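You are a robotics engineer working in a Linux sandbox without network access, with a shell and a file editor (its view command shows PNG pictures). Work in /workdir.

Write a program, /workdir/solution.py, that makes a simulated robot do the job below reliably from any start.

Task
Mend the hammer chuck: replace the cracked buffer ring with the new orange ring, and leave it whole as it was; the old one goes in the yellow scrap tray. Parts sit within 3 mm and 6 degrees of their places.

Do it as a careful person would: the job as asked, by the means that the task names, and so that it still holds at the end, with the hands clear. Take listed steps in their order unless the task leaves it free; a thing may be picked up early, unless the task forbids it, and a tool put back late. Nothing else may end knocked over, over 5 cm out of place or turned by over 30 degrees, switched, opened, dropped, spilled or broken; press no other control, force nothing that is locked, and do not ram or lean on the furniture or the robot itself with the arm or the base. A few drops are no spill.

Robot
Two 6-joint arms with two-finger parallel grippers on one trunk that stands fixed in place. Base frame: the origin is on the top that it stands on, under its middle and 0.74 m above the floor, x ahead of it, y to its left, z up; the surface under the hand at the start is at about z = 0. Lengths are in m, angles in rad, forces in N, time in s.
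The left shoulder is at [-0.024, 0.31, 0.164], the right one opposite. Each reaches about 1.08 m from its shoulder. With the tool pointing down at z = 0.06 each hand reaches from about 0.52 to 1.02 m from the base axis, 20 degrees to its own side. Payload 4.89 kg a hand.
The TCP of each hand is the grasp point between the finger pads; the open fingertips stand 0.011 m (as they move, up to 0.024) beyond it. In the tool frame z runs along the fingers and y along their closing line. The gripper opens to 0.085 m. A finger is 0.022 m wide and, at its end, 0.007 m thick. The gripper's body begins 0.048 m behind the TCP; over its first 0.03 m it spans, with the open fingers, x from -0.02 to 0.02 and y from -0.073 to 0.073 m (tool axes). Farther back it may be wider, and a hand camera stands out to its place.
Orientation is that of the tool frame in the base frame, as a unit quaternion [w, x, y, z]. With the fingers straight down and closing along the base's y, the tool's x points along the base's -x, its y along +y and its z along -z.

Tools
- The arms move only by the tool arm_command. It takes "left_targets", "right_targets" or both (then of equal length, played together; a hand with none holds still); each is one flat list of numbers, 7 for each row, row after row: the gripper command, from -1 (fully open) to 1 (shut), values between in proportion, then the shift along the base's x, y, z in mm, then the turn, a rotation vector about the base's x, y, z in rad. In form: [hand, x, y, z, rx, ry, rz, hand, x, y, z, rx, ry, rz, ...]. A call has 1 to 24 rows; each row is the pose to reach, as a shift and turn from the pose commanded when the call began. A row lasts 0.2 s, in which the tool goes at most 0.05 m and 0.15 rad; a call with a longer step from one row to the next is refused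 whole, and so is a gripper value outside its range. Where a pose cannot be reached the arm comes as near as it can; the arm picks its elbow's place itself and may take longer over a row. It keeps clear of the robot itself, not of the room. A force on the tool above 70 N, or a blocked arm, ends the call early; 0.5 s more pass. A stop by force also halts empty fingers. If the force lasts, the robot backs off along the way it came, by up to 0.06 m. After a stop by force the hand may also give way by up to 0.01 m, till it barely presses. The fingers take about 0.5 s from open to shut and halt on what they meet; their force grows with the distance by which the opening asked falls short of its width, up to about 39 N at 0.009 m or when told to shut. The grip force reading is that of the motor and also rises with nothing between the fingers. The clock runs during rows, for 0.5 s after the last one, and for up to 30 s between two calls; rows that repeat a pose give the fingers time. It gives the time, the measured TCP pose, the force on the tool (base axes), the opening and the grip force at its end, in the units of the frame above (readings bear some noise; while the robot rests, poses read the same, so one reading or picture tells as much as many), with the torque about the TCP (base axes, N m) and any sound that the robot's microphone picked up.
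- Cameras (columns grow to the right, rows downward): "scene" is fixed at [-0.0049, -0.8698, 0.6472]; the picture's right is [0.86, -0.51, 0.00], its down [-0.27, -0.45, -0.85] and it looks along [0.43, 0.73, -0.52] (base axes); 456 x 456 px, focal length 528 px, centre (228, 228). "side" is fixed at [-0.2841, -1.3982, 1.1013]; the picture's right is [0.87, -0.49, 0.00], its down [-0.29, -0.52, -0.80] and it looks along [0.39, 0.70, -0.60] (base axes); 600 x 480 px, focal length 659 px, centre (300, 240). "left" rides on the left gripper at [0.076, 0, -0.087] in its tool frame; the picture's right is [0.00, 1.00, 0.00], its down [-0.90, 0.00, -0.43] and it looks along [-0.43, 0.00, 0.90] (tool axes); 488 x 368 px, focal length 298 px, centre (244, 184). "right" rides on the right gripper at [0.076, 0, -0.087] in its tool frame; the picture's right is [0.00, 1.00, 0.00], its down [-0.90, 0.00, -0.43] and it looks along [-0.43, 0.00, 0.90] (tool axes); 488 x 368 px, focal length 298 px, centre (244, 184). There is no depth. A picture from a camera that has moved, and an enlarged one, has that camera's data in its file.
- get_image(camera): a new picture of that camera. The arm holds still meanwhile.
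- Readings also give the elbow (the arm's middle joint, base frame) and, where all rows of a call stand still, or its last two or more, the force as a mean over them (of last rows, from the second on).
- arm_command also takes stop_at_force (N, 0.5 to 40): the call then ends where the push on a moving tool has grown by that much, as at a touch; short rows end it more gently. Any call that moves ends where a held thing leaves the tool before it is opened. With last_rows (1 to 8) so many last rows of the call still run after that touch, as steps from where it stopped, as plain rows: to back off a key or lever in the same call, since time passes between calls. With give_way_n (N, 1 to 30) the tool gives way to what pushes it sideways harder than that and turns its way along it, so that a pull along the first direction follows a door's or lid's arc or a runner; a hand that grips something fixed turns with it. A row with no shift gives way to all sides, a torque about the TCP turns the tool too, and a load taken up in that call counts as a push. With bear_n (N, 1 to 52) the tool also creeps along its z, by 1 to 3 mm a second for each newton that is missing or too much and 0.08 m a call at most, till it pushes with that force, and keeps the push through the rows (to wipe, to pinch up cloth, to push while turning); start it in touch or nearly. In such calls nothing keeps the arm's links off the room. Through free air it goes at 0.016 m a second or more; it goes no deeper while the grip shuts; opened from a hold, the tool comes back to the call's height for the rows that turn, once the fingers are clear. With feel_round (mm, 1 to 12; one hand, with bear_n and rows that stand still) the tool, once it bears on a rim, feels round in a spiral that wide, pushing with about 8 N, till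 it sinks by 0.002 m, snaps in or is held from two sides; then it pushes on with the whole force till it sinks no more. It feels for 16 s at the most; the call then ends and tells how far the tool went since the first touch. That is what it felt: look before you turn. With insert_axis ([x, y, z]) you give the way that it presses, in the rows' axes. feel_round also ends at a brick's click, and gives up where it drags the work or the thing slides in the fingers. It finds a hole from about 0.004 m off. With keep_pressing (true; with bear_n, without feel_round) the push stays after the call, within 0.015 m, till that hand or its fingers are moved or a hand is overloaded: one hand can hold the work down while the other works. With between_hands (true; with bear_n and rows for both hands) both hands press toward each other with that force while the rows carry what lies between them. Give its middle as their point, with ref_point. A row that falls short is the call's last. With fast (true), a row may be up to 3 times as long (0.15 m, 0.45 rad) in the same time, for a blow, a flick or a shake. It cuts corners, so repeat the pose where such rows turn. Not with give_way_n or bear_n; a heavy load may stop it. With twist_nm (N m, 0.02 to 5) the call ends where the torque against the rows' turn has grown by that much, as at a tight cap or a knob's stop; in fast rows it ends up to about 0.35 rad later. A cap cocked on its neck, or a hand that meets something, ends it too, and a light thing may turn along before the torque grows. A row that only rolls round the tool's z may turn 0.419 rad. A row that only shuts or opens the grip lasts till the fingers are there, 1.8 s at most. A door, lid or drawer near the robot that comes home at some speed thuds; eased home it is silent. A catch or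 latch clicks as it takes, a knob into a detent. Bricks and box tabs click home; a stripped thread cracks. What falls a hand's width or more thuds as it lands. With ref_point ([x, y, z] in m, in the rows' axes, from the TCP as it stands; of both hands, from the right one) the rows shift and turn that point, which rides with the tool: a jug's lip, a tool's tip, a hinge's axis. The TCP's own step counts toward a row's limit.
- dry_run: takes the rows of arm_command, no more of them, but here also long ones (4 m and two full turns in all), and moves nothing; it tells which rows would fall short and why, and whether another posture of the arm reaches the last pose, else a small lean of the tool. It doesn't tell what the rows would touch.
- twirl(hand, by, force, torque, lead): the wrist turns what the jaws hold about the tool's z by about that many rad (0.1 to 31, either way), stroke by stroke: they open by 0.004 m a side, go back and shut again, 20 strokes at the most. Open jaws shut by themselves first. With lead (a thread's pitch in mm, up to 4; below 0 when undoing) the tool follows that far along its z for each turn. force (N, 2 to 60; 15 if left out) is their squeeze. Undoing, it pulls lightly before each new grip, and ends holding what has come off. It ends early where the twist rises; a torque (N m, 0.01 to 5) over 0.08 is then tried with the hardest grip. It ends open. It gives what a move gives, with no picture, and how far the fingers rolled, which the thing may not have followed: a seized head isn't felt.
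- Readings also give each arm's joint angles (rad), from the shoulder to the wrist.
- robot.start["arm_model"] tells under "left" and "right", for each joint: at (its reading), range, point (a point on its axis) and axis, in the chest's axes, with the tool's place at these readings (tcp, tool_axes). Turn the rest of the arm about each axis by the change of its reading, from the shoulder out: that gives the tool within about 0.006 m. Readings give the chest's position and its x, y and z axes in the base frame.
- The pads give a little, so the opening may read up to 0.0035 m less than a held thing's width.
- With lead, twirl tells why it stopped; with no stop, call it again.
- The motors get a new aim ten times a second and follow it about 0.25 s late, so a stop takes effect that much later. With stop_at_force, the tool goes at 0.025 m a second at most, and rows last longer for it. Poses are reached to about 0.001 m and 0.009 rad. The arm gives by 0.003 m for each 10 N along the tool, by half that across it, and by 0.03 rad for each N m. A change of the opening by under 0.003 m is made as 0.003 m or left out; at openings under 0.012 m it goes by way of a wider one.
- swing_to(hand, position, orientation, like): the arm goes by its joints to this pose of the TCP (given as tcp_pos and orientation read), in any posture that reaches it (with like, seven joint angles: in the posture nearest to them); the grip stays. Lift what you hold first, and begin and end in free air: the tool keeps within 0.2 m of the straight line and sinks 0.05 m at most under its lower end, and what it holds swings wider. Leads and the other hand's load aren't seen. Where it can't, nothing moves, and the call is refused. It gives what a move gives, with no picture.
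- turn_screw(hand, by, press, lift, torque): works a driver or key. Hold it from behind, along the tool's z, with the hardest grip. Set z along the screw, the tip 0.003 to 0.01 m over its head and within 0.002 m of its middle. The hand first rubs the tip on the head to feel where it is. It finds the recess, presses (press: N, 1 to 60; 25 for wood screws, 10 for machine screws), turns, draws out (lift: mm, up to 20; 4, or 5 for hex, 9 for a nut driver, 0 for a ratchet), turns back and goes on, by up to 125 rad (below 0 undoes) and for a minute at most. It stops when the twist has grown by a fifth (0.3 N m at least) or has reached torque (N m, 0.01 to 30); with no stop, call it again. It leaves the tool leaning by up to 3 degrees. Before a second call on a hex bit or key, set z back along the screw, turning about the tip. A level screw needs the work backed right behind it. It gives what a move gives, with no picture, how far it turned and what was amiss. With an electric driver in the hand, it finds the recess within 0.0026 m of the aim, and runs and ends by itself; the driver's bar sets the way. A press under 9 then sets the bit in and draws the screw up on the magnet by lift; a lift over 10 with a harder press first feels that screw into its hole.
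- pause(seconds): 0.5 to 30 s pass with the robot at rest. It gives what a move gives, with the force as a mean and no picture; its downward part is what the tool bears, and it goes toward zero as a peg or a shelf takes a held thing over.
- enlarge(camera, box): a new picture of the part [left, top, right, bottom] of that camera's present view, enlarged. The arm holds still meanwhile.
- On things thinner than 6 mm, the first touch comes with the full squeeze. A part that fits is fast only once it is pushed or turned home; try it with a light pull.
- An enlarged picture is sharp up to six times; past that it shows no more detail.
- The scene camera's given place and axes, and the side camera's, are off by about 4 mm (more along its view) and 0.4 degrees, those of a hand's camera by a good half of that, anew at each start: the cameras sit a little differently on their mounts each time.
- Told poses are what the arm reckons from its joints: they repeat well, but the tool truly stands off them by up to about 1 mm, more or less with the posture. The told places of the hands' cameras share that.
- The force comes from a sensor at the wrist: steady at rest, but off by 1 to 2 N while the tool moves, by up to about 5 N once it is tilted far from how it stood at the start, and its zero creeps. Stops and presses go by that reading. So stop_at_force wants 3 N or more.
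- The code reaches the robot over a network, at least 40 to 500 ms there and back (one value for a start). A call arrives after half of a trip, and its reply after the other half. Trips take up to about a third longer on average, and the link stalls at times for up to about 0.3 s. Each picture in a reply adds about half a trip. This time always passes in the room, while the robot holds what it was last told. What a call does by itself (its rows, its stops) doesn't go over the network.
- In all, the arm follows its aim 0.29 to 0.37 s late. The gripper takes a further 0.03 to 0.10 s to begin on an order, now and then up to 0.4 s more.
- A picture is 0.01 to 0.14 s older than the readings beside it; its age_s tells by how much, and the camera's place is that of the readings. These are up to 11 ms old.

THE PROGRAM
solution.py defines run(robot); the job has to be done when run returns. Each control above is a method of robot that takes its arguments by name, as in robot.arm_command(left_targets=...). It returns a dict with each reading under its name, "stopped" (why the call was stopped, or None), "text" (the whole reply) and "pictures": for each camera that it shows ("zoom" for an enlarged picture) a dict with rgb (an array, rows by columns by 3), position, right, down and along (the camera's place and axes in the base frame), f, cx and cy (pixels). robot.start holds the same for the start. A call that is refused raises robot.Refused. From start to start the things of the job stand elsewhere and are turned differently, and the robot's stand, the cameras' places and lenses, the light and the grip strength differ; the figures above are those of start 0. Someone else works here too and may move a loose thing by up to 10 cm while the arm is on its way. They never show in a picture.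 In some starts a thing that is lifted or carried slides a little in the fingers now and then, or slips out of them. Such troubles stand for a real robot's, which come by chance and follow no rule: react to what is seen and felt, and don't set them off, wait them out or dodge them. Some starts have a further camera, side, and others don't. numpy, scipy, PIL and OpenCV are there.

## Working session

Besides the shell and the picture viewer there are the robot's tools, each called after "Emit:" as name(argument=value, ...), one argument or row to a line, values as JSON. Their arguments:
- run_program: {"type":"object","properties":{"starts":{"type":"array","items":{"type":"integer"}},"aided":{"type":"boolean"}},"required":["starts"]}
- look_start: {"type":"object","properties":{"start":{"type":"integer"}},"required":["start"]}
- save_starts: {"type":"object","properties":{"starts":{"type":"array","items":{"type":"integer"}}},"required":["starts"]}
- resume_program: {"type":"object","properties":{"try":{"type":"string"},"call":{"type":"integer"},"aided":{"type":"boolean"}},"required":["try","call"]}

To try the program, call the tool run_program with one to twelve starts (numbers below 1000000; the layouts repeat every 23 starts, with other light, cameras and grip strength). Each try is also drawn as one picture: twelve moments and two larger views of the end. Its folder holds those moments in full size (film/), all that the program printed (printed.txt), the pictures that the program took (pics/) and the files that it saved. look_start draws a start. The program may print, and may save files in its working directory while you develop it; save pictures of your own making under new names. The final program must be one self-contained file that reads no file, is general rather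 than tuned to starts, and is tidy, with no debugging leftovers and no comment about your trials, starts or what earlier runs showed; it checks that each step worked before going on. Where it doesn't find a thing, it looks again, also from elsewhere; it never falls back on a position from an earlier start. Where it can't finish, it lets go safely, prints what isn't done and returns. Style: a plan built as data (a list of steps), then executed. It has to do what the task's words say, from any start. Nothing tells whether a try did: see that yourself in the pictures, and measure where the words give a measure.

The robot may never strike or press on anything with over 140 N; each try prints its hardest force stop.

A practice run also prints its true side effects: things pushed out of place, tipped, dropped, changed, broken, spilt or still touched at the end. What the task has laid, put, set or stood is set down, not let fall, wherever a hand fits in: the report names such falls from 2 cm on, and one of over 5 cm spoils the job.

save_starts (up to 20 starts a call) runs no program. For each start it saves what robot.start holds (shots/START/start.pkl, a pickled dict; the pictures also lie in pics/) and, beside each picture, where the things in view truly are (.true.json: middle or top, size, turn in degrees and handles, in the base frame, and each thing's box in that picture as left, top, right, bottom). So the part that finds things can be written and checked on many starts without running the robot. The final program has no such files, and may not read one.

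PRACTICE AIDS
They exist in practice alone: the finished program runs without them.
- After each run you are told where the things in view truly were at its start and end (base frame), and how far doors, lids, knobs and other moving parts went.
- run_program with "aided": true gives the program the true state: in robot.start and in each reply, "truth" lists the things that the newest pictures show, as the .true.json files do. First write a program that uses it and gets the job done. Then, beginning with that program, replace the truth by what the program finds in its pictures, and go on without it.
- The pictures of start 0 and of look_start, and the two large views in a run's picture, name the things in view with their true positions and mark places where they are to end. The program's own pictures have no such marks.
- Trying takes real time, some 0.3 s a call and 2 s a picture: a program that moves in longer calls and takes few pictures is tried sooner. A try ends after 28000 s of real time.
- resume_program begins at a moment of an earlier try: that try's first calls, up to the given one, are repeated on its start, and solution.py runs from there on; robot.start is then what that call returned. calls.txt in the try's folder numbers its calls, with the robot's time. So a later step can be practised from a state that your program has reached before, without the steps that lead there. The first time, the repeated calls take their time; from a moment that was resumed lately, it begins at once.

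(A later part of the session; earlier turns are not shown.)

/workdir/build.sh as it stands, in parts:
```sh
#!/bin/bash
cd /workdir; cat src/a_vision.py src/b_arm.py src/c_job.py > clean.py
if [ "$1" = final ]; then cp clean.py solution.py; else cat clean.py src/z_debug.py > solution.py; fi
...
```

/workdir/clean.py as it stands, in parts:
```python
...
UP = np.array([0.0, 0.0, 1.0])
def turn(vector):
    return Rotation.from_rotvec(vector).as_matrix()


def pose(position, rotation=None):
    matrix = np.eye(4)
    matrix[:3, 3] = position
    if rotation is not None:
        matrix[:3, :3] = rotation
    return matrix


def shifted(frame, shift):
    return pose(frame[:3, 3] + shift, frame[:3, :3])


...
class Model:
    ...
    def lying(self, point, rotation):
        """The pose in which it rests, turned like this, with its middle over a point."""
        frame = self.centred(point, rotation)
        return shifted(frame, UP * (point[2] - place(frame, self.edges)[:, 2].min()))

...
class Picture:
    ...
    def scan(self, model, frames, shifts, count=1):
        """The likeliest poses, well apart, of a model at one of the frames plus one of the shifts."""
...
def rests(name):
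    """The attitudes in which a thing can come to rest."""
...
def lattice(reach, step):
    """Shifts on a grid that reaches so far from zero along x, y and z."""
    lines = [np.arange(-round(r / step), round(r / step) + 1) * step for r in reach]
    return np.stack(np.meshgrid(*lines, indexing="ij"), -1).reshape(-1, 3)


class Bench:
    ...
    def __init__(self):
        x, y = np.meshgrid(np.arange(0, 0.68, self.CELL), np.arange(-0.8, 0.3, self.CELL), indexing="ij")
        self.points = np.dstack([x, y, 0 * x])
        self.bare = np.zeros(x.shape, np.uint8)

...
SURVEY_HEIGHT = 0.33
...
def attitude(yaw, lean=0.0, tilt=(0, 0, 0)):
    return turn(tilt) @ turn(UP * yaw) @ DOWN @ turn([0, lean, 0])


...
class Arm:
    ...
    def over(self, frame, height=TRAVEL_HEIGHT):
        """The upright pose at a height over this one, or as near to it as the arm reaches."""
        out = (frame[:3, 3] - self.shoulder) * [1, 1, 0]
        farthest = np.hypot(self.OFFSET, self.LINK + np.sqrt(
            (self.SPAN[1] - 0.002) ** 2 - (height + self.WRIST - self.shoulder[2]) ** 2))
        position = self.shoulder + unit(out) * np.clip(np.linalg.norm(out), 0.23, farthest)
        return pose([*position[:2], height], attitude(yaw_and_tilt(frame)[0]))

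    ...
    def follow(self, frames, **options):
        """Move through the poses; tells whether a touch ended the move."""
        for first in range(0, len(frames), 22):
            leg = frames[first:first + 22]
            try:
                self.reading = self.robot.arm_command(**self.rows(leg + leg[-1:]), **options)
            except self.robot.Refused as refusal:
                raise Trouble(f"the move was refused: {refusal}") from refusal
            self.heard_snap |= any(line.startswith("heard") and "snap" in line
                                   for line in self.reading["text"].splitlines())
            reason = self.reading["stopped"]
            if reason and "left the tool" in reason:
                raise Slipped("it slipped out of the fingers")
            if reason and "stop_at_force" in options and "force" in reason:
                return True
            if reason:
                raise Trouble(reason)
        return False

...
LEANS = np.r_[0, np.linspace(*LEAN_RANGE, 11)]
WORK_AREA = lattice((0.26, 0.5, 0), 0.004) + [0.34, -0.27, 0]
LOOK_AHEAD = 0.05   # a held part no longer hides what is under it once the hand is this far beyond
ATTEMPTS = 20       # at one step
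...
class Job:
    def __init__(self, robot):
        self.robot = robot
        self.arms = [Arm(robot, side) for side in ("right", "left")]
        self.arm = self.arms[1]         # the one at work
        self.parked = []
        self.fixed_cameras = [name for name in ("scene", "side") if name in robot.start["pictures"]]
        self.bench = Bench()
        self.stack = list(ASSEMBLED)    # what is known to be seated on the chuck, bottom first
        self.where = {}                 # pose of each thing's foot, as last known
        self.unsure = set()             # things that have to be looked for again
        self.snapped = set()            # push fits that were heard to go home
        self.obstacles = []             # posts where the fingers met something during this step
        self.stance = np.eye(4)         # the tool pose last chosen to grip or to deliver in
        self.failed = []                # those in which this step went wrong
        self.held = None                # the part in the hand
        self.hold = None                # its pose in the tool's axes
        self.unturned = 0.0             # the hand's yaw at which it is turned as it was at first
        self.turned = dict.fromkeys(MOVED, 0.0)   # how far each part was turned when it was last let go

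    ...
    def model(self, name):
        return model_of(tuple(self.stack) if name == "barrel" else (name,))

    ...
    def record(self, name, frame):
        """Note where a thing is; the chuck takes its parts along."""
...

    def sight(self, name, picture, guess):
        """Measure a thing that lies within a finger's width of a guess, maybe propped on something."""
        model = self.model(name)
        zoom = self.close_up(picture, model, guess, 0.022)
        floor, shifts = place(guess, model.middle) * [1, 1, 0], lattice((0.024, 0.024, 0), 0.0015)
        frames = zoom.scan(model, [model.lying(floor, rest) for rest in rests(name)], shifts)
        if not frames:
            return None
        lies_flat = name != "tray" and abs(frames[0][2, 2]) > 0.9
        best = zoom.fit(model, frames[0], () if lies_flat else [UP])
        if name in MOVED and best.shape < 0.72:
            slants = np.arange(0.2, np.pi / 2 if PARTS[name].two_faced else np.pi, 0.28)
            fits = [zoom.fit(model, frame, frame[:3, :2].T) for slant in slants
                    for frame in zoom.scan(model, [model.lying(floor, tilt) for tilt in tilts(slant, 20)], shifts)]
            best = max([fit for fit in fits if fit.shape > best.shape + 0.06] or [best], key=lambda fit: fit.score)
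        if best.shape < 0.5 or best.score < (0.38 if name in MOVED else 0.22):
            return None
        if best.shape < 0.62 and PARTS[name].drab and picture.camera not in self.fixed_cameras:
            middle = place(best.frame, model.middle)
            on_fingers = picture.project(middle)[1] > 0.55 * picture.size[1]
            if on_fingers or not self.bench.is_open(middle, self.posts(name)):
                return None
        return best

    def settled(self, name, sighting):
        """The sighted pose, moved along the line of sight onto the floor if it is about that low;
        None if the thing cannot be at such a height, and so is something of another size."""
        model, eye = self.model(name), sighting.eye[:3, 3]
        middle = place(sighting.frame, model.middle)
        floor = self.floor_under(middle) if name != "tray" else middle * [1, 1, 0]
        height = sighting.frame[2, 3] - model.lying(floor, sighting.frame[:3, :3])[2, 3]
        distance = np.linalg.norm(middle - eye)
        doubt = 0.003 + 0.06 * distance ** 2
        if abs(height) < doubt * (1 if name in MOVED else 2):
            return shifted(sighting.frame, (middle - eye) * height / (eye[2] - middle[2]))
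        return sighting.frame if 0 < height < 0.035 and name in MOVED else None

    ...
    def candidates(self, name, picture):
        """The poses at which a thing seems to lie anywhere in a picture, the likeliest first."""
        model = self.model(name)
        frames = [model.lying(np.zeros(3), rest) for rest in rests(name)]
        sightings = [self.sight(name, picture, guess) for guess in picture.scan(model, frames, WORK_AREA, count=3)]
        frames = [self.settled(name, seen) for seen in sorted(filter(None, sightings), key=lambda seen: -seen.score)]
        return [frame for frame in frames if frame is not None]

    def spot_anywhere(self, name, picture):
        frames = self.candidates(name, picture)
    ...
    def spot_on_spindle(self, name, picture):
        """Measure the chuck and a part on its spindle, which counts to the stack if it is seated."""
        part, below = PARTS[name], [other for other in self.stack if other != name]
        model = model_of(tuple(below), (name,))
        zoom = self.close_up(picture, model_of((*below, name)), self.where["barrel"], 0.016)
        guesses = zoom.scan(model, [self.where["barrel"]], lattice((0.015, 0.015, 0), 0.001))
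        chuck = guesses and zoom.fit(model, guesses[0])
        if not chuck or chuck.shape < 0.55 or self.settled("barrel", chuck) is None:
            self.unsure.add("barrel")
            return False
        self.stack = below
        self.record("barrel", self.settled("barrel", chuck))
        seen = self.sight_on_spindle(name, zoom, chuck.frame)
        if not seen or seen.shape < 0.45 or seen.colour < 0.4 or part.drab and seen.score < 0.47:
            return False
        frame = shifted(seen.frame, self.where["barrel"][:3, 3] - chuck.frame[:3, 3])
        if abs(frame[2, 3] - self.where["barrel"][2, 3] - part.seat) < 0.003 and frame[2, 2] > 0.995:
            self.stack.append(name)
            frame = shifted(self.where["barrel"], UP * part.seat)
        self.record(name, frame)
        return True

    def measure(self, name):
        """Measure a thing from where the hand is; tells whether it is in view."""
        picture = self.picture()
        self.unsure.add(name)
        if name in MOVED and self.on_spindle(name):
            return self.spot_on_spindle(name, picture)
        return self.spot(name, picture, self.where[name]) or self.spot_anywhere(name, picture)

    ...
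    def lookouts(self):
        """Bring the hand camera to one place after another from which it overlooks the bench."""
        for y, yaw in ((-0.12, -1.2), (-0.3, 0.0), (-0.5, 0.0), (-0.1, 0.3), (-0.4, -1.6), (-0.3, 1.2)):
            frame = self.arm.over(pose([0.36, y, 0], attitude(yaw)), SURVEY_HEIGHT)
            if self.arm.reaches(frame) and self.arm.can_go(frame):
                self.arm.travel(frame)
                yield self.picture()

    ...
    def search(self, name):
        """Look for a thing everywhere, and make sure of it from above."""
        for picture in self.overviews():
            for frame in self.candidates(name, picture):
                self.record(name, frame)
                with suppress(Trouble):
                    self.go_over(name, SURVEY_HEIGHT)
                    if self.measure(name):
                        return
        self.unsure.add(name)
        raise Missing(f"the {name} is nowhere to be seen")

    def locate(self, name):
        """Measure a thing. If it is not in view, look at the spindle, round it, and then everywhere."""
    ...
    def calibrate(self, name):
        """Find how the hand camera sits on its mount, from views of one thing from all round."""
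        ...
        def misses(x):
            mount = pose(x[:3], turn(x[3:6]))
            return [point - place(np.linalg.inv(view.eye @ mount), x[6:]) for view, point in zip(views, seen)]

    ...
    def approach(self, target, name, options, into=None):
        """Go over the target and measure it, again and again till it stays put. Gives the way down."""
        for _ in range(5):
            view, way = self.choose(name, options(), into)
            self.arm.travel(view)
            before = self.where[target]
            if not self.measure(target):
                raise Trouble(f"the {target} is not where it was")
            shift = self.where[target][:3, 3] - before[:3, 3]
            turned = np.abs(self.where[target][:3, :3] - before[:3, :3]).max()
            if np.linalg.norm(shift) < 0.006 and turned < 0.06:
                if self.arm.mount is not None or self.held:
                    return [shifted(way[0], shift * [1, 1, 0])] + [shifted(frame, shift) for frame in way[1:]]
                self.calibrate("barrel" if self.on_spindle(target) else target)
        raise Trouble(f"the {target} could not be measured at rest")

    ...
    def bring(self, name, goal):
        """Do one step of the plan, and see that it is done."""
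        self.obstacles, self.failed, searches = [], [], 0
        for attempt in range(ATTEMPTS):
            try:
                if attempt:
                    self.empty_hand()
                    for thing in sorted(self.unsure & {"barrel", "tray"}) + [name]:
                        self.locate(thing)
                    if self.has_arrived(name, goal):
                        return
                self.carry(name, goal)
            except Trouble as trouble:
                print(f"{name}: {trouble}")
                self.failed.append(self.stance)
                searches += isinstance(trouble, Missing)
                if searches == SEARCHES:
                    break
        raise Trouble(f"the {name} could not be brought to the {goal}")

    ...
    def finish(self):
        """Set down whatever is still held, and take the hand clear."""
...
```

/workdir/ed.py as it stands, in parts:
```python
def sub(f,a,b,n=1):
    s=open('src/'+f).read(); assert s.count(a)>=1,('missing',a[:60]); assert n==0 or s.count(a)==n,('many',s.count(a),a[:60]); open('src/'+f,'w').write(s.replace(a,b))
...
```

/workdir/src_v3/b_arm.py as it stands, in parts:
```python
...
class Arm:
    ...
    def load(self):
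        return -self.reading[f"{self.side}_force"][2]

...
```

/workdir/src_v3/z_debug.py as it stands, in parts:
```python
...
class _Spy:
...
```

View /workdir/m.png

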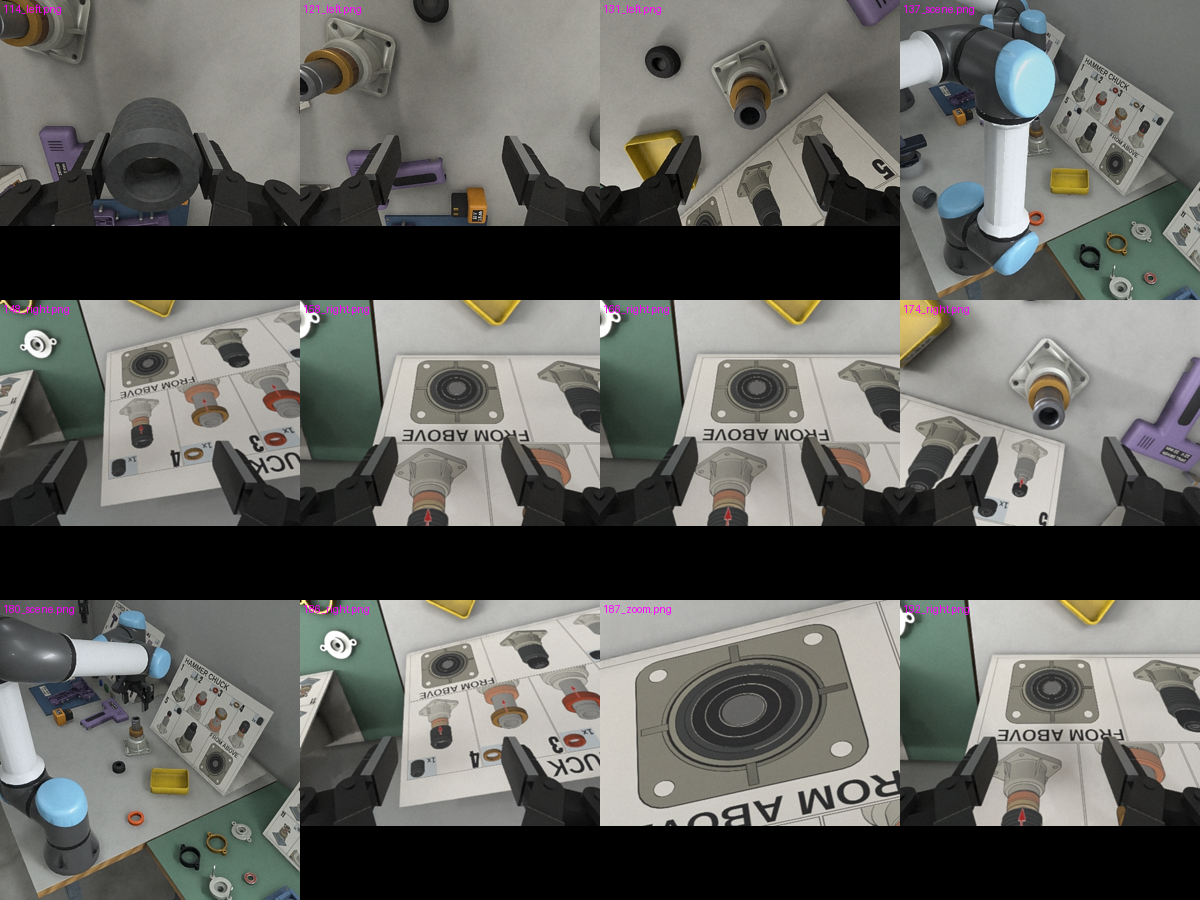

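```bash
cd /workdir && (cat clean.py src/z_debug.py; echo "
def run(robot):
    spy=_Spy(robot)
    for t in robot.start.get('truth',[]): _T[t['name']]=t
    job=Job(spy); job.survey()
    for k in range(2):
        try: job.approach('dust cap','dust cap',lambda: job.grips('dust cap')); break
        except Trouble as t: print(t); job.locate('barrel'); job.locate('dust cap')
") > solution.py
```

```text
(no output)
```

Emit:
run_program(
  starts=[63,67],
  aided=true,
)

```text
start 63: the program ran to its end; ended at 51 s after 48 calls; force stops 0; side effects: none; picture: runs/044_start63/film.png
truly, at the start (base frame, m): hammer nose barrel middle [0.407, -0.355, 0.064], turned -123.0 degrees; orange ring middle [0.295, -0.233, 0.007], turned -47.0 degrees; grey grip sleeve middle [0.407, -0.355, 0.083], turned -123.0 degrees; black dust cap middle [0.407, -0.355, 0.12], turned -123.0 degrees; scrap tray top [0.255, -0.417, 0.004], turned 163.0 degrees; hammer chuck leaflet middle [0.628, -0.141, 0.133], turned -91.0 degrees; short bronze ring gear middle [0.416, -0.6, 0.007], turned -90.0 degrees; tall black ring gear middle [0.326, -0.6, 0.01], turned -90.0 degrees; gearbox end cover middle [0.503, -0.6, 0.008], turned -90.0 degrees; upper drill shell middle [0.392, 0.118, 0.012], turned -90.0 degrees; gearbox housing middle [0.336, -0.72, 0.038], turned -90.0 degrees; large ball bearing middle [0.426, -0.73, 0.005], turned -90.0 degrees; yellow scrap tray middle [0.255, -0.417, 0.015], turned 163.0 degrees; grey terminal block middle [0.491, 0.215, 0.015], turned -90.0 degrees
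truly, at the end (base frame, m): hammer nose barrel middle [0.407, -0.355, 0.064], turned -123.0 degrees; orange ring middle [0.295, -0.233, 0.007], turned -47.0 degrees; grey grip sleeve middle [0.407, -0.355, 0.083], turned -123.0 degrees; black dust cap middle [0.407, -0.355, 0.12], turned -123.0 degrees; scrap tray top [0.255, -0.417, 0.004], turned 163.0 degrees; yellow scrap tray middle [0.255, -0.417, 0.015], turned 163.0 degrees; short bronze ring gear middle [0.416, -0.6, 0.007], turned -90.0 degrees; tall black ring gear middle [0.326, -0.6, 0.01], turned -90.0 degrees; gearbox end cover middle [0.503, -0.6, 0.008], turned -90.0 degrees; hammer chuck leaflet middle [0.628, -0.141, 0.133], turned -91.0 degrees; gearbox housing middle [0.336, -0.72, 0.038], turned -90.0 degrees; large ball bearing middle [0.426, -0.73, 0.005], turned -90.0 degrees
the dust cap is not where it was
the dust cap is not where it was

start 67: the program ran to its end; ended at 73 s after 65 calls; force stops 0; side effects: none; picture: runs/044_start67/film.png
truly, at the start (base frame, m): hammer nose barrel middle [0.334, -0.184, 0.064], turned -137.0 degrees; orange ring middle [0.258, -0.422, 0.007], turned -131.0 degrees; grey grip sleeve middle [0.334, -0.184, 0.083], turned -137.0 degrees; black dust cap middle [0.334, -0.184, 0.12], turned -137.0 degrees; scrap tray top [0.375, -0.337, 0.004], turned 12.0 degrees; short bronze ring gear middle [0.416, -0.6, 0.007], turned -90.0 degrees; tall black ring gear middle [0.326, -0.6, 0.01], turned -90.0 degrees; gearbox end cover middle [0.503, -0.6, 0.008], turned -90.0 degrees; gearbox housing middle [0.336, -0.72, 0.038], turned -90.0 degrees; large ball bearing middle [0.426, -0.73, 0.005], turned -90.0 degrees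; hammer chuck leaflet middle [0.578, -0.189, 0.133], turned -92.0 degrees; upper drill shell middle [0.392, 0.118, 0.012], turned -90.0 degrees; yellow scrap tray middle [0.375, -0.337, 0.015], turned 12.0 degrees; mixer gearbox leaflet middle [0.648, -0.845, 0.133], turned -90.0 degrees; drill battery middle [0.259, 0.165, 0.024], turned -90.0 degrees; grey terminal block middle [0.491, 0.215, 0.015], turned -90.0 degrees
truly, at the end (base frame, m): hammer nose barrel middle [0.334, -0.184, 0.064], turned -137.0 degrees; orange ring middle [0.258, -0.422, 0.007], turned -131.0 degrees; grey grip sleeve middle [0.334, -0.184, 0.083], turned -137.0 degrees; black dust cap middle [0.334, -0.184, 0.12], turned -137.0 degrees; scrap tray top [0.375, -0.337, 0.004], turned 12.0 degrees; yellow scrap tray middle [0.375, -0.337, 0.015], turned 12.0 degrees; hammer chuck leaflet middle [0.578, -0.189, 0.133], turned -92.0 degrees; upper drill shell middle [0.392, 0.118, 0.012], turned -90.0 degrees; drill battery middle [0.259, 0.165, 0.024], turned -90.0 degrees
the dust cap is not where it was
```

```bash
cd /workdir && for s in 63 67; do sed -n '/^choose/,$p' runs/044_start$s/log.txt | grep -v "get_image\|enlarge" | cut -c1-130 | head -24; done
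```

```text
choose ['dust cap'] (405.2 -351.3 132.5) yaw 0.00 tilt (0.0 -0.0 0.0) 0.0s
   #29 t38 l (405.4 -351.9 189.2) F [-0.1, -1.0, -0.1] w85.2 gf0.1   
fit [] (415.6 -357.4 3.2) shape 0.43 col 1.00 az1.000 0.1s
spot_on_spindle ['dust cap'] False (405.2 -351.3 120.0) az1.00 ERR(-1.8 3.7 0.0) tilt0 5 0.1s
fit [] (410.9 -355.4 8.3) shape 0.75 col 0.88 az1.000 0.1s
spot ['barrel'] True (414.2 -355.6 64.0) az1.00 ERR(7.2 -0.6 0.0) tilt0 5 0.2s
fit [] (415.5 -353.7 3.1) shape 0.45 col 1.00 az1.000 0.1s
spot_on_spindle ['dust cap'] False (414.2 -355.6 120.0) az1.00 ERR(7.2 -0.6 0.0) tilt0 5 0.1s
fit [] (411.0 -355.4 8.3) shape 0.72 col 0.93 az1.000 0.1s
spot ['barrel'] True (414.3 -355.5 64.0) az1.00 ERR(7.3 -0.5 0.0) tilt0 5 0.2s
take_over [] (None, 'left') 0.0s
   #38 t45 l (414.0 -355.0 190.9) F [-0.8, -0.6, 0.3] w85.2 gf0.1   
fit [] (409.9 -356.5 9.6) shape 0.73 col 1.00 az1.000 0.1s
fit [] (409.9 -356.5 116.8) shape 0.74 col 0.97 az1.000 0.1s
spot_on_spindle ['dust cap'] True (411.6 -359.5 120.0) az1.00 ERR(4.6 -4.5 0.0) tilt0 5 0.2s
choose ['dust cap'] (411.6 -359.5 132.5) yaw -1.05 tilt (0.0 -0.0 0.0) 0.0s
   #42 t48 l (412.0 -359.8 189.9) F [-0.1, 0.2, 0.7] w85.2 gf0.1   
fit [] (410.3 -361.1 0.5) shape 0.41 col 1.00 az1.000 0.1s
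spot_on_spindle ['dust cap'] False (411.6 -359.5 120.0) az1.00 ERR(4.6 -4.5 0.0) tilt0 5 0.1s
fit [] (409.8 -356.6 8.7) shape 0.76 col 0.97 az1.000 0.1s
spot ['barrel'] True (411.3 -359.2 64.0) az1.00 ERR(4.3 -4.2 0.0) tilt0 5 0.2s
fit [] (409.9 -356.4 9.6) shape 0.71 col 1.00 az1.000 0.1s
fit [] (409.9 -356.4 116.9) shape 0.76 col 0.95 az1.000 0.1s
spot_on_spindle ['dust cap'] True (411.5 -359.3 120.0) az1.00 ERR(4.5 -4.3 0.0) tilt0 5 0.2s
choose ['dust cap'] (331.2 -187.6 132.5) yaw 0.00 tilt (0.0 -0.0 0.0) 0.0s
   #25 t33 l (331.3 -187.3 190.4) F [-0.2, 0.0, 1.4] w85.3 gf0.0   
fit [] (333.8 -182.7 0.9) shape 0.51 col 1.00 az1.000 0.1s
spot_on_spindle ['dust cap'] False (331.2 -187.6 120.0) az1.00 ERR(-2.8 -3.6 0.0) tilt0 5 0.1s
fit [] (330.0 -181.5 7.2) shape 0.74 col 0.97 az1.000 0.1s
spot ['barrel'] True (332.6 -181.4 64.0) az1.00 ERR(-1.4 2.6 0.0) tilt0 5 0.2s
fit [] (334.2 -179.3 1.5) shape 0.46 col 1.00 az1.000 0.1s
spot_on_spindle ['dust cap'] False (332.6 -181.4 120.0) az1.00 ERR(-1.4 2.6 0.0) tilt0 5 0.1s
fit [] (329.9 -181.5 7.5) shape 0.73 col 0.98 az1.000 0.1s
spot ['barrel'] True (332.7 -181.3 64.0) az1.00 ERR(-1.3 2.7 0.0) tilt0 5 0.2s
take_over [] (None, 'left') 0.0s
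   #34 t40 l (332.4 -182.0 190.0) F [0.2, -0.6, 0.5] w85.3 gf0.1   
fit [] (331.7 -179.1 9.0) shape 0.75 col 1.00 az1.000 0.1s
fit [] (331.7 -179.1 116.1) shape 0.76 col 0.99 az1.000 0.1s
spot_on_spindle ['dust cap'] True (333.7 -181.7 120.0) az1.00 ERR(-0.3 2.3 0.0) tilt0 5 0.2s
choose ['dust cap'] (333.7 -181.7 132.5) yaw -1.05 tilt (0.0 -0.0 0.0) 0.0s
   #38 t42 l (334.0 -181.5 189.9) F [-0.2, -0.6, 0.5] w85.3 gf0.0   
fit [] (332.1 -178.8 9.1) shape 0.77 col 1.00 az1.000 0.1s
fit [] (332.1 -178.8 116.3) shape 0.75 col 0.99 az1.000 0.1s
spot_on_spindle ['dust cap'] True (333.7 -181.7 120.0) az1.00 ERR(-0.3 2.3 0.0) tilt0 5 0.2s
   #42 t45 l (334.0 -181.3 189.6) F [0.1, 0.3, 1.0] w85.3 gf0.2   
fit [] (332.0 -179.4 7.5) shape 0.75 col 0.97 az1.000 0.1s
   #46 t50 l (310.7 -226.3 190.2) F [-0.1, 0.2, 0.8] w85.3 gf0.0   
fit [] (335.6 -179.8 8.0) shape 0.70 col 0.99 az1.000 0.1s
```

```bash
cd /workdir && python3 - <<'EOF'
import glob,re,numpy as np
seen={}
for d in sorted(glob.glob('runs/0[2-4]*_start*')):
    try: L=open(d+'/log.txt').read().split('\n')
    except: continue
    side=None
    for i,l in enumerate(L):
        m=re.match(r"\s+#\d+ t\d+ ([lr]) ",l)
        if m: side=m.group(1)
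        m=re.match(r"calibrate \['(.*)'\] \((.*?)\)\((.*?)\)",l)
        if m: seen[(int(d.split('start')[1]),side)]=(m.group(1),[float(x) for x in m.group(2).split()],[float(x) for x in m.group(3).split()])
A=np.array([v[1]+v[2] for v in seen.values()]); print(len(A),A.mean(0).round(1),A.std(0).round(1),A.min(0),A.max(0))
print(sorted(A[:,2])); print([(k,v[0],v[1][2]) for k,v in seen.items() if v[0]!='barrel'])
EOF
```

```text
46 [ 0.2 -0.5  0.8 -0.   0.1  0. ] [1.3 1.1 2.5 0.7 0.9 1.3] [-2.5 -3.6 -5.5 -1.3 -1.6 -2.5] [3.5 1.4 8.2 1.5 2.2 3.2]
[np.float64(-5.5), np.float64(-3.1), np.float64(-2.6), np.float64(-2.5), np.float64(-2.1), np.float64(-1.9), np.float64(-1.7), np.float64(-1.6), np.float64(-1.4), np.float64(-1.2), np.float64(-0.8), np.float64(-0.7), np.float64(-0.4), np.float64(-0.4), np.float64(-0.3), np.float64(-0.2), np.float64(0.1), np.float64(0.2), np.float64(0.2), np.float64(0.3), np.float64(0.5), np.float64(0.6), np.float64(0.7), np.float64(0.9), np.float64(1.0), np.float64(1.1), np.float64(1.3), np.float64(1.3), np.float64(1.4), np.float64(1.5), np.float64(1.6), np.float64(1.6), np.float64(1.6), np.float64(1.7), np.float64(1.9), np.float64(2.1), np.float64(2.1), np.float64(3.1), np.float64(3.2), np.float64(3.4), np.float64(3.5), np.float64(4.0), np.float64(4.0), np.float64(4.9), np.float64(6.4), np.float64(8.2)]
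[((10, 'l'), 'orange ring', 4.0), ((9, 'l'), 'orange ring', -1.4), ((45, 'r'), 'dust cap', -3.1), ((32, 'r'), 'dust cap', 0.9)]
```

```bash
cd /workdir && cat > e8.py <<'EOF'
from ed import *
sub('b_arm.py','''            if reason and "stop_at_force" in options and "force" in reason:''','''            if reason and ("feel_round" in options or "stop_at_force" in options and "force" in reason):''')
sub('b_arm.py',"np.arange(0, 0.68, self.CELL), np.arange(-0.8, 0.3, self.CELL)","np.arange(-0.12, 0.68, self.CELL), np.arange(-0.9, 0.4, self.CELL)")
sub('c_job.py',"WORK_AREA = lattice((0.26, 0.5, 0), 0.004) + [0.34, -0.27, 0]\n",'''WORK_AREA = lattice((0.36, 0.6, 0), 0.004) + [0.24, -0.27, 0]
LOOKOUTS = ((0.36, -0.12, -1.2), (0.36, -0.3, 0), (0.36, -0.5, 0), (0.36, -0.1, 0.3), (0.36, -0.4, -1.6),
            (0.36, -0.3, 1.2), (0.15, 0, -1.8), (0.15, -0.15, 1.8))   # x, y and yaw of the hand
''')
sub('c_job.py','''        for y, yaw in ((-0.12, -1.2), (-0.3, 0.0), (-0.5, 0.0), (-0.1, 0.3), (-0.4, -1.6), (-0.3, 1.2)):
            frame = self.arm.over(pose([0.36, y, 0], attitude(yaw)), SURVEY_HEIGHT)''','''        for x, y, yaw in LOOKOUTS:
            frame = self.arm.over(pose([x, y, 0], attitude(yaw)), SURVEY_HEIGHT)''')
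# depth doubt of an uncalibrated camera
sub('c_job.py','''    def sight(self, name, picture, guess):''','''    def misjudgements(self):
        """The shifts in height at which things may appear in the hand camera, until it is calibrated."""
        return np.outer((-0.007, 0, 0.007) if self.arm.mount is None else (0,), UP)

    def sight(self, name, picture, guess):''')
sub('c_job.py','''        frames = zoom.scan(model, [model.lying(floor, rest) for rest in rests(name)], shifts)
''','''        frames = [model.lying(floor + rise, rest) for rest in rests(name) for rise in self.misjudgements()]
        frames = zoom.scan(model, frames, shifts)
''')
sub('c_job.py',"        doubt = 0.003 + 0.06 * distance ** 2\n","        doubt = 0.003 + 0.06 * distance ** 2 + self.misjudgements().max()\n")
sub('c_job.py','''        guesses = zoom.scan(model, [self.where["barrel"]], lattice((0.015, 0.015, 0), 0.001))
''','''        frames = [shifted(self.where["barrel"], rise) for rise in self.misjudgements()]
        guesses = zoom.scan(model, frames, lattice((0.015, 0.015, 0), 0.001))
''')
# phantoms
sub('c_job.py','''        self.snapped = set() ''','''        self.misses = []                # (name, pose) where a thing was looked at closely, and was not
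        self.snapped = set() ''')
sub('c_job.py','''        return [frame for frame in frames if frame is not None]

''','''        return [frame for frame in frames if frame is not None and not self.is_phantom(name, frame)]

    def is_phantom(self, name, frame):
        """Whether a place has misled more than once; a drawing or a shadow may look like the thing."""
        return sum(other == name and np.linalg.norm((miss - frame)[:2, 3]) < 0.045 for other, miss in self.misses) > 1

''')
sub('c_job.py','''                    if self.measure(name):
                        return
        self.unsure.add(name)
''','''                    if self.measure(name):
                        return
                self.misses.append((name, frame))
        self.unsure.add(name)
        self.misses = []
''')
sub('c_job.py','''            if not self.measure(target):
                raise''','''            if not self.measure(target):
                self.misses.append((target, before))
                raise''')
sub('c_job.py',"self.obstacles, self.failed, searches = [], [], 0","self.obstacles, self.failed, self.misses, searches = [], [], [], 0")
EOF
python3 e8.py; ./build.sh; awk 'length>120{print FILENAME": "FNR}' src/[abc]*.py
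cat > exp3.py <<'EOF'
import pickle
def mkjob(robot,start,side):
    spy=_Spy(robot); now=robot.start
    spy.start=pickle.load(open('/workdir/shots/%d/start.pkl'%start,'rb'))
    job=Job(spy)
    for a in job.arms: a.reading=now
    job.arm=[a for a in job.arms if a.side==side][0]; job.parked=[a for a in job.arms if a is not job.arm]
    job.arm.opening=job.arm.width
    return job
def run(robot):
    job=mkjob(robot,68,'left')
    job.stack=['barrel','cracked ring','stop ring']; job.record('barrel',pose([.425,-.115,0]))
    job.record('dust cap',pose([.319,-.186,0])); job.record('orange ring',pose([.265,-.407,0])); job.record('tray',pose([.428,-.333,0],turn(UP*np.radians(147))))
    job.record('grip sleeve',pose([.3,-.05,0.1]))
    list(islice(job.lookouts(),3)); job.calibrate('barrel')
    try:
        job.locate('grip sleeve')
        job.bring('grip sleeve','bench')
    except Trouble as t: print('STOP',t)
    job.finish(); print(job.robot.n,job.robot.clock)
EOF
cat clean.py src/z_debug.py exp3.py > solution.py
```

```text
1451 solution.py
```

Emit:
save_starts(
  starts=[68],
)

```text
shots/68: start.pkl, pics/000_scene.true.json, pics/000_right.true.json, pics/000_left.true.json, pics/000_side.true.json
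```

Emit:
resume_program(
  try="043_start68",
  call=104,
  aided=true,
)

```text
start 68: the program ran to its end; ended at 918 s after 293 calls; force stops 0; side effects: none; picture: runs/046_start68/film.png
truly, at the start (base frame, m): hammer nose barrel middle [0.425, -0.115, 0.064], turned -108.0 degrees; orange ring middle [0.265, -0.407, 0.007], turned 33.0 degrees; grey grip sleeve middle [0.425, -0.115, 0.083], turned -108.0 degrees; black dust cap middle [0.425, -0.115, 0.12], turned -108.0 degrees; scrap tray top [0.428, -0.333, 0.004], turned 147.0 degrees; gearbox end cover middle [0.503, -0.6, 0.008], turned -90.0 degrees; upper drill shell middle [0.392, 0.118, 0.012], turned -90.0 degrees; hammer chuck leaflet middle [0.629, -0.247, 0.133], turned -87.0 degrees; short bronze ring gear middle [0.416, -0.6, 0.007], turned -90.0 degrees; yellow scrap tray middle [0.428, -0.333, 0.015], turned 147.0 degrees; drill battery middle [0.259, 0.165, 0.024], turned -90.0 degrees; mixer gearbox leaflet middle [0.648, -0.845, 0.133], turned -90.0 degrees; tall black ring gear middle [0.326, -0.6, 0.01], turned -90.0 degrees; large ball bearing middle [0.426, -0.73, 0.005], turned -90.0 degrees; grey terminal block middle [0.491, 0.215, 0.015], turned -90.0 degrees; gearbox housing middle [0.336, -0.72, 0.038], turned -90.0 degrees
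truly, at the end (base frame, m): hammer nose barrel middle [0.425, -0.115, 0.064], turned -108.0 degrees; orange ring middle [0.265, -0.407, 0.007], turned 33.0 degrees; bronze stop ring middle [0.426, -0.115, 0.081], turned -108.0 degrees; grey grip sleeve middle [0.307, -0.053, 0.025], turned 21.0 degrees; black dust cap middle [0.319, -0.186, 0.012], turned -108.0 degrees; cracked buffer ring middle [0.426, -0.115, 0.069], turned -108.0 degrees; scrap tray top [0.428, -0.333, 0.004], turned 147.0 degrees; upper drill shell middle [0.392, 0.118, 0.012], turned -90.0 degrees; drill battery middle [0.259, 0.165, 0.024], turned -90.0 degrees; yellow scrap tray middle [0.428, -0.333, 0.015], turned 147.0 degrees; hammer chuck leaflet middle [0.629, -0.247, 0.133], turned -87.0 degrees
grip sleeve: it is no longer under the hand
grip sleeve: the grip sleeve is not where it was
grip sleeve: it is no longer under the hand
grip sleeve: it slipped out of the fingers
grip sleeve: it slipped out of the fingers
293 918.1
```

```bash
cd /workdir; grep -v "^fit\|get_image\|enlarge\|take_over" runs/046_start68/log.txt | sed -n '/^calibrate/,$p' | awk '!/^   #/ || /stopped|stop_at|thud/' | cut -c1-175 | head -90
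```

```text
calibrate ['barrel'] (-1.1 0.6 0.7)(-0.9 -0.1 -1.3) 1.1s
spot ['grip sleeve'] False (300.0 -50.0 125.0) az1.00 ERR(296.0 131.0 96.0) tilt90 3 6.6s
spot_on_spindle ['grip sleeve'] False (300.0 -50.0 125.0) az1.00 ERR(296.0 131.0 96.0) tilt90 3 0.6s
spot ['grip sleeve'] True (3.5 -179.3 28.9) az0.00 ERR(-0.5 1.7 -0.1) tilt90 3 5.3s
search ['grip sleeve'] None (3.5 -179.3 28.9) az0.00 ERR(-0.5 1.7 -0.1) tilt90 3 35.2s
   dry left hand would fall short: row 11, 12 (row 11: the arm would meet the robot's body; short by 0.085 m and 0.489 rad; no clear posture reaches the last pose from here; i
   dry left hand would fall short: row 11, 12 (row 11: the arm would meet the robot's body; short by 0.079 m and 0.349 rad; no clear posture reaches the last pose from here; i
   dry left hand would fall short: row 11, 12 (row 11: the arm would meet the robot's body; short by 0.046 m and 0.07 rad; no clear posture reaches the last pose from here; it
   dry left hand would fall short: row 11, 12 (row 11: the arm would meet the robot's body; short by 0.07 m and 0.209 rad; no clear posture reaches the last pose from here; it
choose ['grip sleeve'] (3.5 -179.3 45.4) yaw -1.13 tilt (0.0 -0.0 0.0) 0.1s
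spot ['grip sleeve'] True (3.3 -179.9 28.9) az0.00 ERR(-0.7 1.1 -0.1) tilt90 3 8.4s
   #59 t295 l (3.2 -179.7 95.2) F [-1.5, -0.4, 0.8] w70.8 gf0.0 {'stop_at_force': 7}  
spot ['grip sleeve'] False (3.3 -179.9 28.9) az0.00 ERR(-0.7 1.1 -0.1) tilt90 3 8.1s
pick ['grip sleeve'] TROUBLE it is no longer under the hand
spot ['grip sleeve'] False (3.3 -179.9 28.9) az0.00 ERR(-0.7 1.1 -0.1) tilt90 3 6.9s
   dry left hand would fall short: row 5, 6 (row 5: the arm would meet the robot's body; short by 0.08 m and 0.349 rad; no clear posture reaches the last pose from here; it do
   dry left hand would fall short: row 5, 6 (row 5: the arm would meet the robot's body; short by 0.085 m and 0.489 rad; no clear posture reaches the last pose from here; it d
   dry left hand would fall short: row 5, 6 (row 5: the arm would meet the robot's body; short by 0.07 m and 0.209 rad; no clear posture reaches the last pose from here; it do
   dry left hand would fall short: row 5, 6 (row 5: the arm would meet the robot's body; short by 0.047 m and 0.07 rad; no clear posture reaches the last pose from here; it do
choose ['grip sleeve'] (3.3 -179.8 45.5) yaw -1.13 tilt (0.0 -0.0 0.0) 0.1s
spot ['grip sleeve'] True (3.4 -179.6 28.9) az0.00 ERR(-0.6 1.4 -0.1) tilt90 3 9.0s
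   dry left hand would fall short: row 5, 6 (row 5: the arm would meet the robot's body; short by 0.079 m and 0.349 rad; no clear posture reaches the last pose from here; it d
   dry left hand would fall short: row 5, 6 (row 5: the arm would meet the robot's body; short by 0.083 m and 0.471 rad; no clear posture reaches the last pose from here; it d
   dry left hand would fall short: row 5, 6 (row 5: the arm would meet the robot's body; short by 0.068 m and 0.192 rad; no clear posture reaches the last pose from here; it d
   dry left hand would fall short: row 5, 6 (row 5: the arm would meet the robot's body; short by 0.044 m and 0.052 rad; no clear posture reaches the last pose from here; it d
choose ['grip sleeve'] (3.4 -179.6 45.4) yaw -1.13 tilt (0.0 -0.0 0.0) 0.1s
spot ['grip sleeve'] False (3.4 -179.6 28.9) az0.00 ERR(-0.6 1.4 -0.1) tilt90 3 9.1s
pick ['grip sleeve'] TROUBLE the grip sleeve is not where it was
spot ['grip sleeve'] True (3.3 -179.6 29.1) az0.00 ERR(-0.7 1.4 0.1) tilt90 3 8.2s
   dry left hand would fall short: row 5, 6 (row 5: the arm would meet the robot's body; short by 0.079 m and 0.349 rad; no clear posture reaches the last pose from here; it d
   dry left hand would fall short: row 5, 6 (row 5: the arm would meet the robot's body; short by 0.085 m and 0.489 rad; no clear posture reaches the last pose from here; it d
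   dry left hand would fall short: row 5, 6 (row 5: the arm would meet the robot's body; short by 0.07 m and 0.209 rad; no clear posture reaches the last pose from here; it do
   dry left hand would fall short: row 5, 6 (row 5: the arm would meet the robot's body; short by 0.047 m and 0.07 rad; no clear posture reaches the last pose from here; it do
choose ['grip sleeve'] (3.3 -179.6 45.6) yaw -1.13 tilt (0.0 -0.0 0.0) 0.1s
spot ['grip sleeve'] True (3.2 -179.8 28.9) az0.00 ERR(-0.8 1.2 -0.1) tilt90 3 8.9s
   dry left hand would fall short: row 5, 6 (row 5: the arm would meet the robot's body; short by 0.079 m and 0.349 rad; no clear posture reaches the last pose from here; it d
   dry left hand would fall short: row 5, 6 (row 5: the arm would meet the robot's body; short by 0.085 m and 0.489 rad; no clear posture reaches the last pose from here; it d
   dry left hand would fall short: row 5, 6 (row 5: the arm would meet the robot's body; short by 0.07 m and 0.209 rad; no clear posture reaches the last pose from here; it do
   dry left hand would fall short: row 5, 6 (row 5: the arm would meet the robot's body; short by 0.047 m and 0.07 rad; no clear posture reaches the last pose from here; it do
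choose ['grip sleeve'] (3.2 -179.8 45.4) yaw -1.13 tilt (0.0 -0.0 0.0) 0.1s
spot ['grip sleeve'] False (3.2 -179.8 28.9) az0.00 ERR(-0.8 1.2 -0.1) tilt90 3 8.4s
   dry left hand would fall short: row 5, 6 (row 5: the arm would meet the robot's body; short by 0.079 m and 0.349 rad; no clear posture reaches the last pose from here; it d
   dry left hand would fall short: row 5, 6 (row 5: the arm would meet the robot's body; short by 0.085 m and 0.489 rad; no clear posture reaches the last pose from here; it d
   dry left hand would fall short: row 5, 6 (row 5: the arm would meet the robot's body; short by 0.07 m and 0.209 rad; no clear posture reaches the last pose from here; it do
   dry left hand would fall short: row 5, 6 (row 5: the arm would meet the robot's body; short by 0.046 m and 0.07 rad; no clear posture reaches the last pose from here; it do
choose ['grip sleeve'] (3.5 -179.5 45.6) yaw -1.13 tilt (0.0 -0.0 0.0) 0.1s
spot ['grip sleeve'] False (3.5 -179.5 29.1) az0.00 ERR(-0.5 1.5 0.1) tilt90 3 8.6s
   dry left hand would fall short: row 5, 6 (row 5: the arm would meet the robot's body; short by 0.08 m and 0.349 rad; no clear posture reaches the last pose from here; it do
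   dry left hand would fall short: row 5, 6 (row 5: the arm would meet the robot's body; short by 0.085 m and 0.489 rad; no clear posture reaches the last pose from here; it d
   dry left hand would fall short: row 5, 6 (row 5: the arm would meet the robot's body; short by 0.07 m and 0.209 rad; no clear posture reaches the last pose from here; it do
   dry left hand would fall short: row 5, 6 (row 5: the arm would meet the robot's body; short by 0.049 m and 0.07 rad; no clear posture reaches the last pose from here; it do
choose ['grip sleeve'] (3.5 -179.8 45.4) yaw -1.14 tilt (0.0 -0.0 0.0) 0.1s
spot ['grip sleeve'] False (3.5 -179.8 28.9) az0.00 ERR(-0.5 1.2 -0.1) tilt90 3 9.3s
   #135 t564 l (3.0 -179.3 95.3) F [-0.9, 1.1, -0.2] w70.8 gf0.0 {'stop_at_force': 7}  
spot ['grip sleeve'] False (3.3 -179.7 28.9) az0.00 ERR(-0.7 1.3 -0.1) tilt90 3 8.5s
pick ['grip sleeve'] TROUBLE it is no longer under the hand
spot ['grip sleeve'] True (3.3 -179.5 28.9) az0.00 ERR(-0.7 1.5 -0.1) tilt90 3 0.8s
   dry left hand would fall short: row 5, 6 (row 5: the arm would meet the robot's body; short by 0.08 m and 0.349 rad; no clear posture reaches the last pose from here; it do
   dry left hand would fall short: row 5, 6 (row 5: the arm would meet the robot's body; short by 0.085 m and 0.489 rad; no clear posture reaches the last pose from here; it d
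   dry left hand would fall short: row 5, 6 (row 5: the arm would meet the robot's body; short by 0.07 m and 0.209 rad; no clear posture reaches the last pose from here; it do
   dry left hand would fall short: row 5, 6 (row 5: the arm would meet the robot's body; short by 0.047 m and 0.07 rad; no clear posture reaches the last pose from here; it do
choose ['grip sleeve'] (6.2 -185.8 43.9) yaw -1.13 tilt (22.3 10.4 -0.0) 0.1s
spot ['grip sleeve'] True (3.4 -179.7 28.9) az0.00 ERR(-0.6 1.3 -0.1) tilt90 3 8.9s
   #153 t620 l (6.6 -186.0 93.9) F [-0.1, 0.5, 0.3] w70.8 gf0.1 {'stop_at_force': 7}  
spot ['grip sleeve'] True (3.2 -179.6 28.9) az0.00 ERR(-0.8 1.4 -0.1) tilt90 3 0.6s
   #157 t626 l (6.8 -185.4 43.8) F [-0.5, 0.1, -0.2] w70.8 gf0.1 {'stop_at_force': 7}  
look_in_hand [] grip sleeve hold (-23.6 0.2 7.2) lean 115.2 w57.6 ERR(0.0 0.3 1.4) tilt115 0.7s
pick ['grip sleeve'] (None, 'left') 10.3s
choose ['grip sleeve'] (305.5 -56.7 50.5) yaw -1.13 tilt (7.8 3.7 -0.0) 0.2s
   #164 t638 l (283.4 -125.9 189.9) F [-1.0, -0.2, 0.0] w0.0 gf15.6  stopped in row 12 (left hand): the held thing left the tool; the commanded pose is now the ['heard: thud']
set_aside [] TROUBLE it slipped out of the fingers
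spot ['grip sleeve'] False (284.0 -126.6 172.1) az-0.42 ERR(78.0 -67.6 147.1) tilt180 3 4.1s
spot_on_spindle ['grip sleeve'] False (284.0 -126.6 172.1) az-0.42 ERR(78.0 -67.6 147.1) tilt180 3 0.7s
spot ['grip sleeve'] True (205.4 -57.5 25.0) az-1.00 ERR(-0.6 1.5 0.0) tilt180 3 0.5s
search ['grip sleeve'] None (205.4 -57.5 25.0) az-1.00 ERR(-0.6 1.5 0.0) tilt180 3 8.7s
choose ['grip sleeve'] (201.1 -50.0 39.1) yaw -1.05 tilt (-27.3 -15.8 0.0) 0.1s
spot ['grip sleeve'] True (205.6 -57.5 25.0) az-1.00 ERR(-0.4 1.5 0.0) tilt180 3 0.6s
   #190 t720 l (201.1 -49.2 89.4) F [-0.6, 2.0, 1.5] w70.8 gf0.0 {'stop_at_force': 7}  
spot ['grip sleeve'] True (205.5 -57.1 25.0) az-1.00 ERR(-0.5 1.9 0.0) tilt180 3 6.9s
   #194 t732 l (200.8 -49.0 39.9) F [-0.6, 1.9, 1.5] w70.8 gf0.2 {'stop_at_force': 7}  
look_in_hand [] grip sleeve hold (-15.1 0.5 -0.7) lean 147.4 w58.1 ERR(0.2 0.1 2.3) tilt149 0.6s
pick ['grip sleeve'] (None, 'left') 8.4s
choose ['grip sleeve'] (304.4 -67.1 49.2) yaw -1.57 tilt (40.7 0.0 -0.0) 0.1s
confirm [] True 0.0s
   #204 t749 l (304.5 -67.3 98.8) F [-0.6, -0.1, 0.3] w58.1 gf20.4 {'stop_at_force': 8}  
   #205 t754 l (304.5 -67.3 48.5) F [-0.7, 0.3, 1.2] w58.1 gf21.1 {'stop_at_force': 4} stopped in row 21 (left hand): the force on the tool changed by as much as was asked; th
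set_aside [] (None, 'left') 0.2s
spot ['grip sleeve'] True (310.6 -74.4 28.9) az0.00 ERR(-0.4 1.6 -0.1) tilt90 3 8.4s
choose ['grip sleeve'] (310.5 -65.8 43.0) yaw -1.56 tilt (-31.5 -0.3 0.0) 0.1s
spot ['grip sleeve'] True (310.5 -74.6 28.9) az0.00 ERR(-0.5 1.4 -0.1) tilt90 3 0.8s
```

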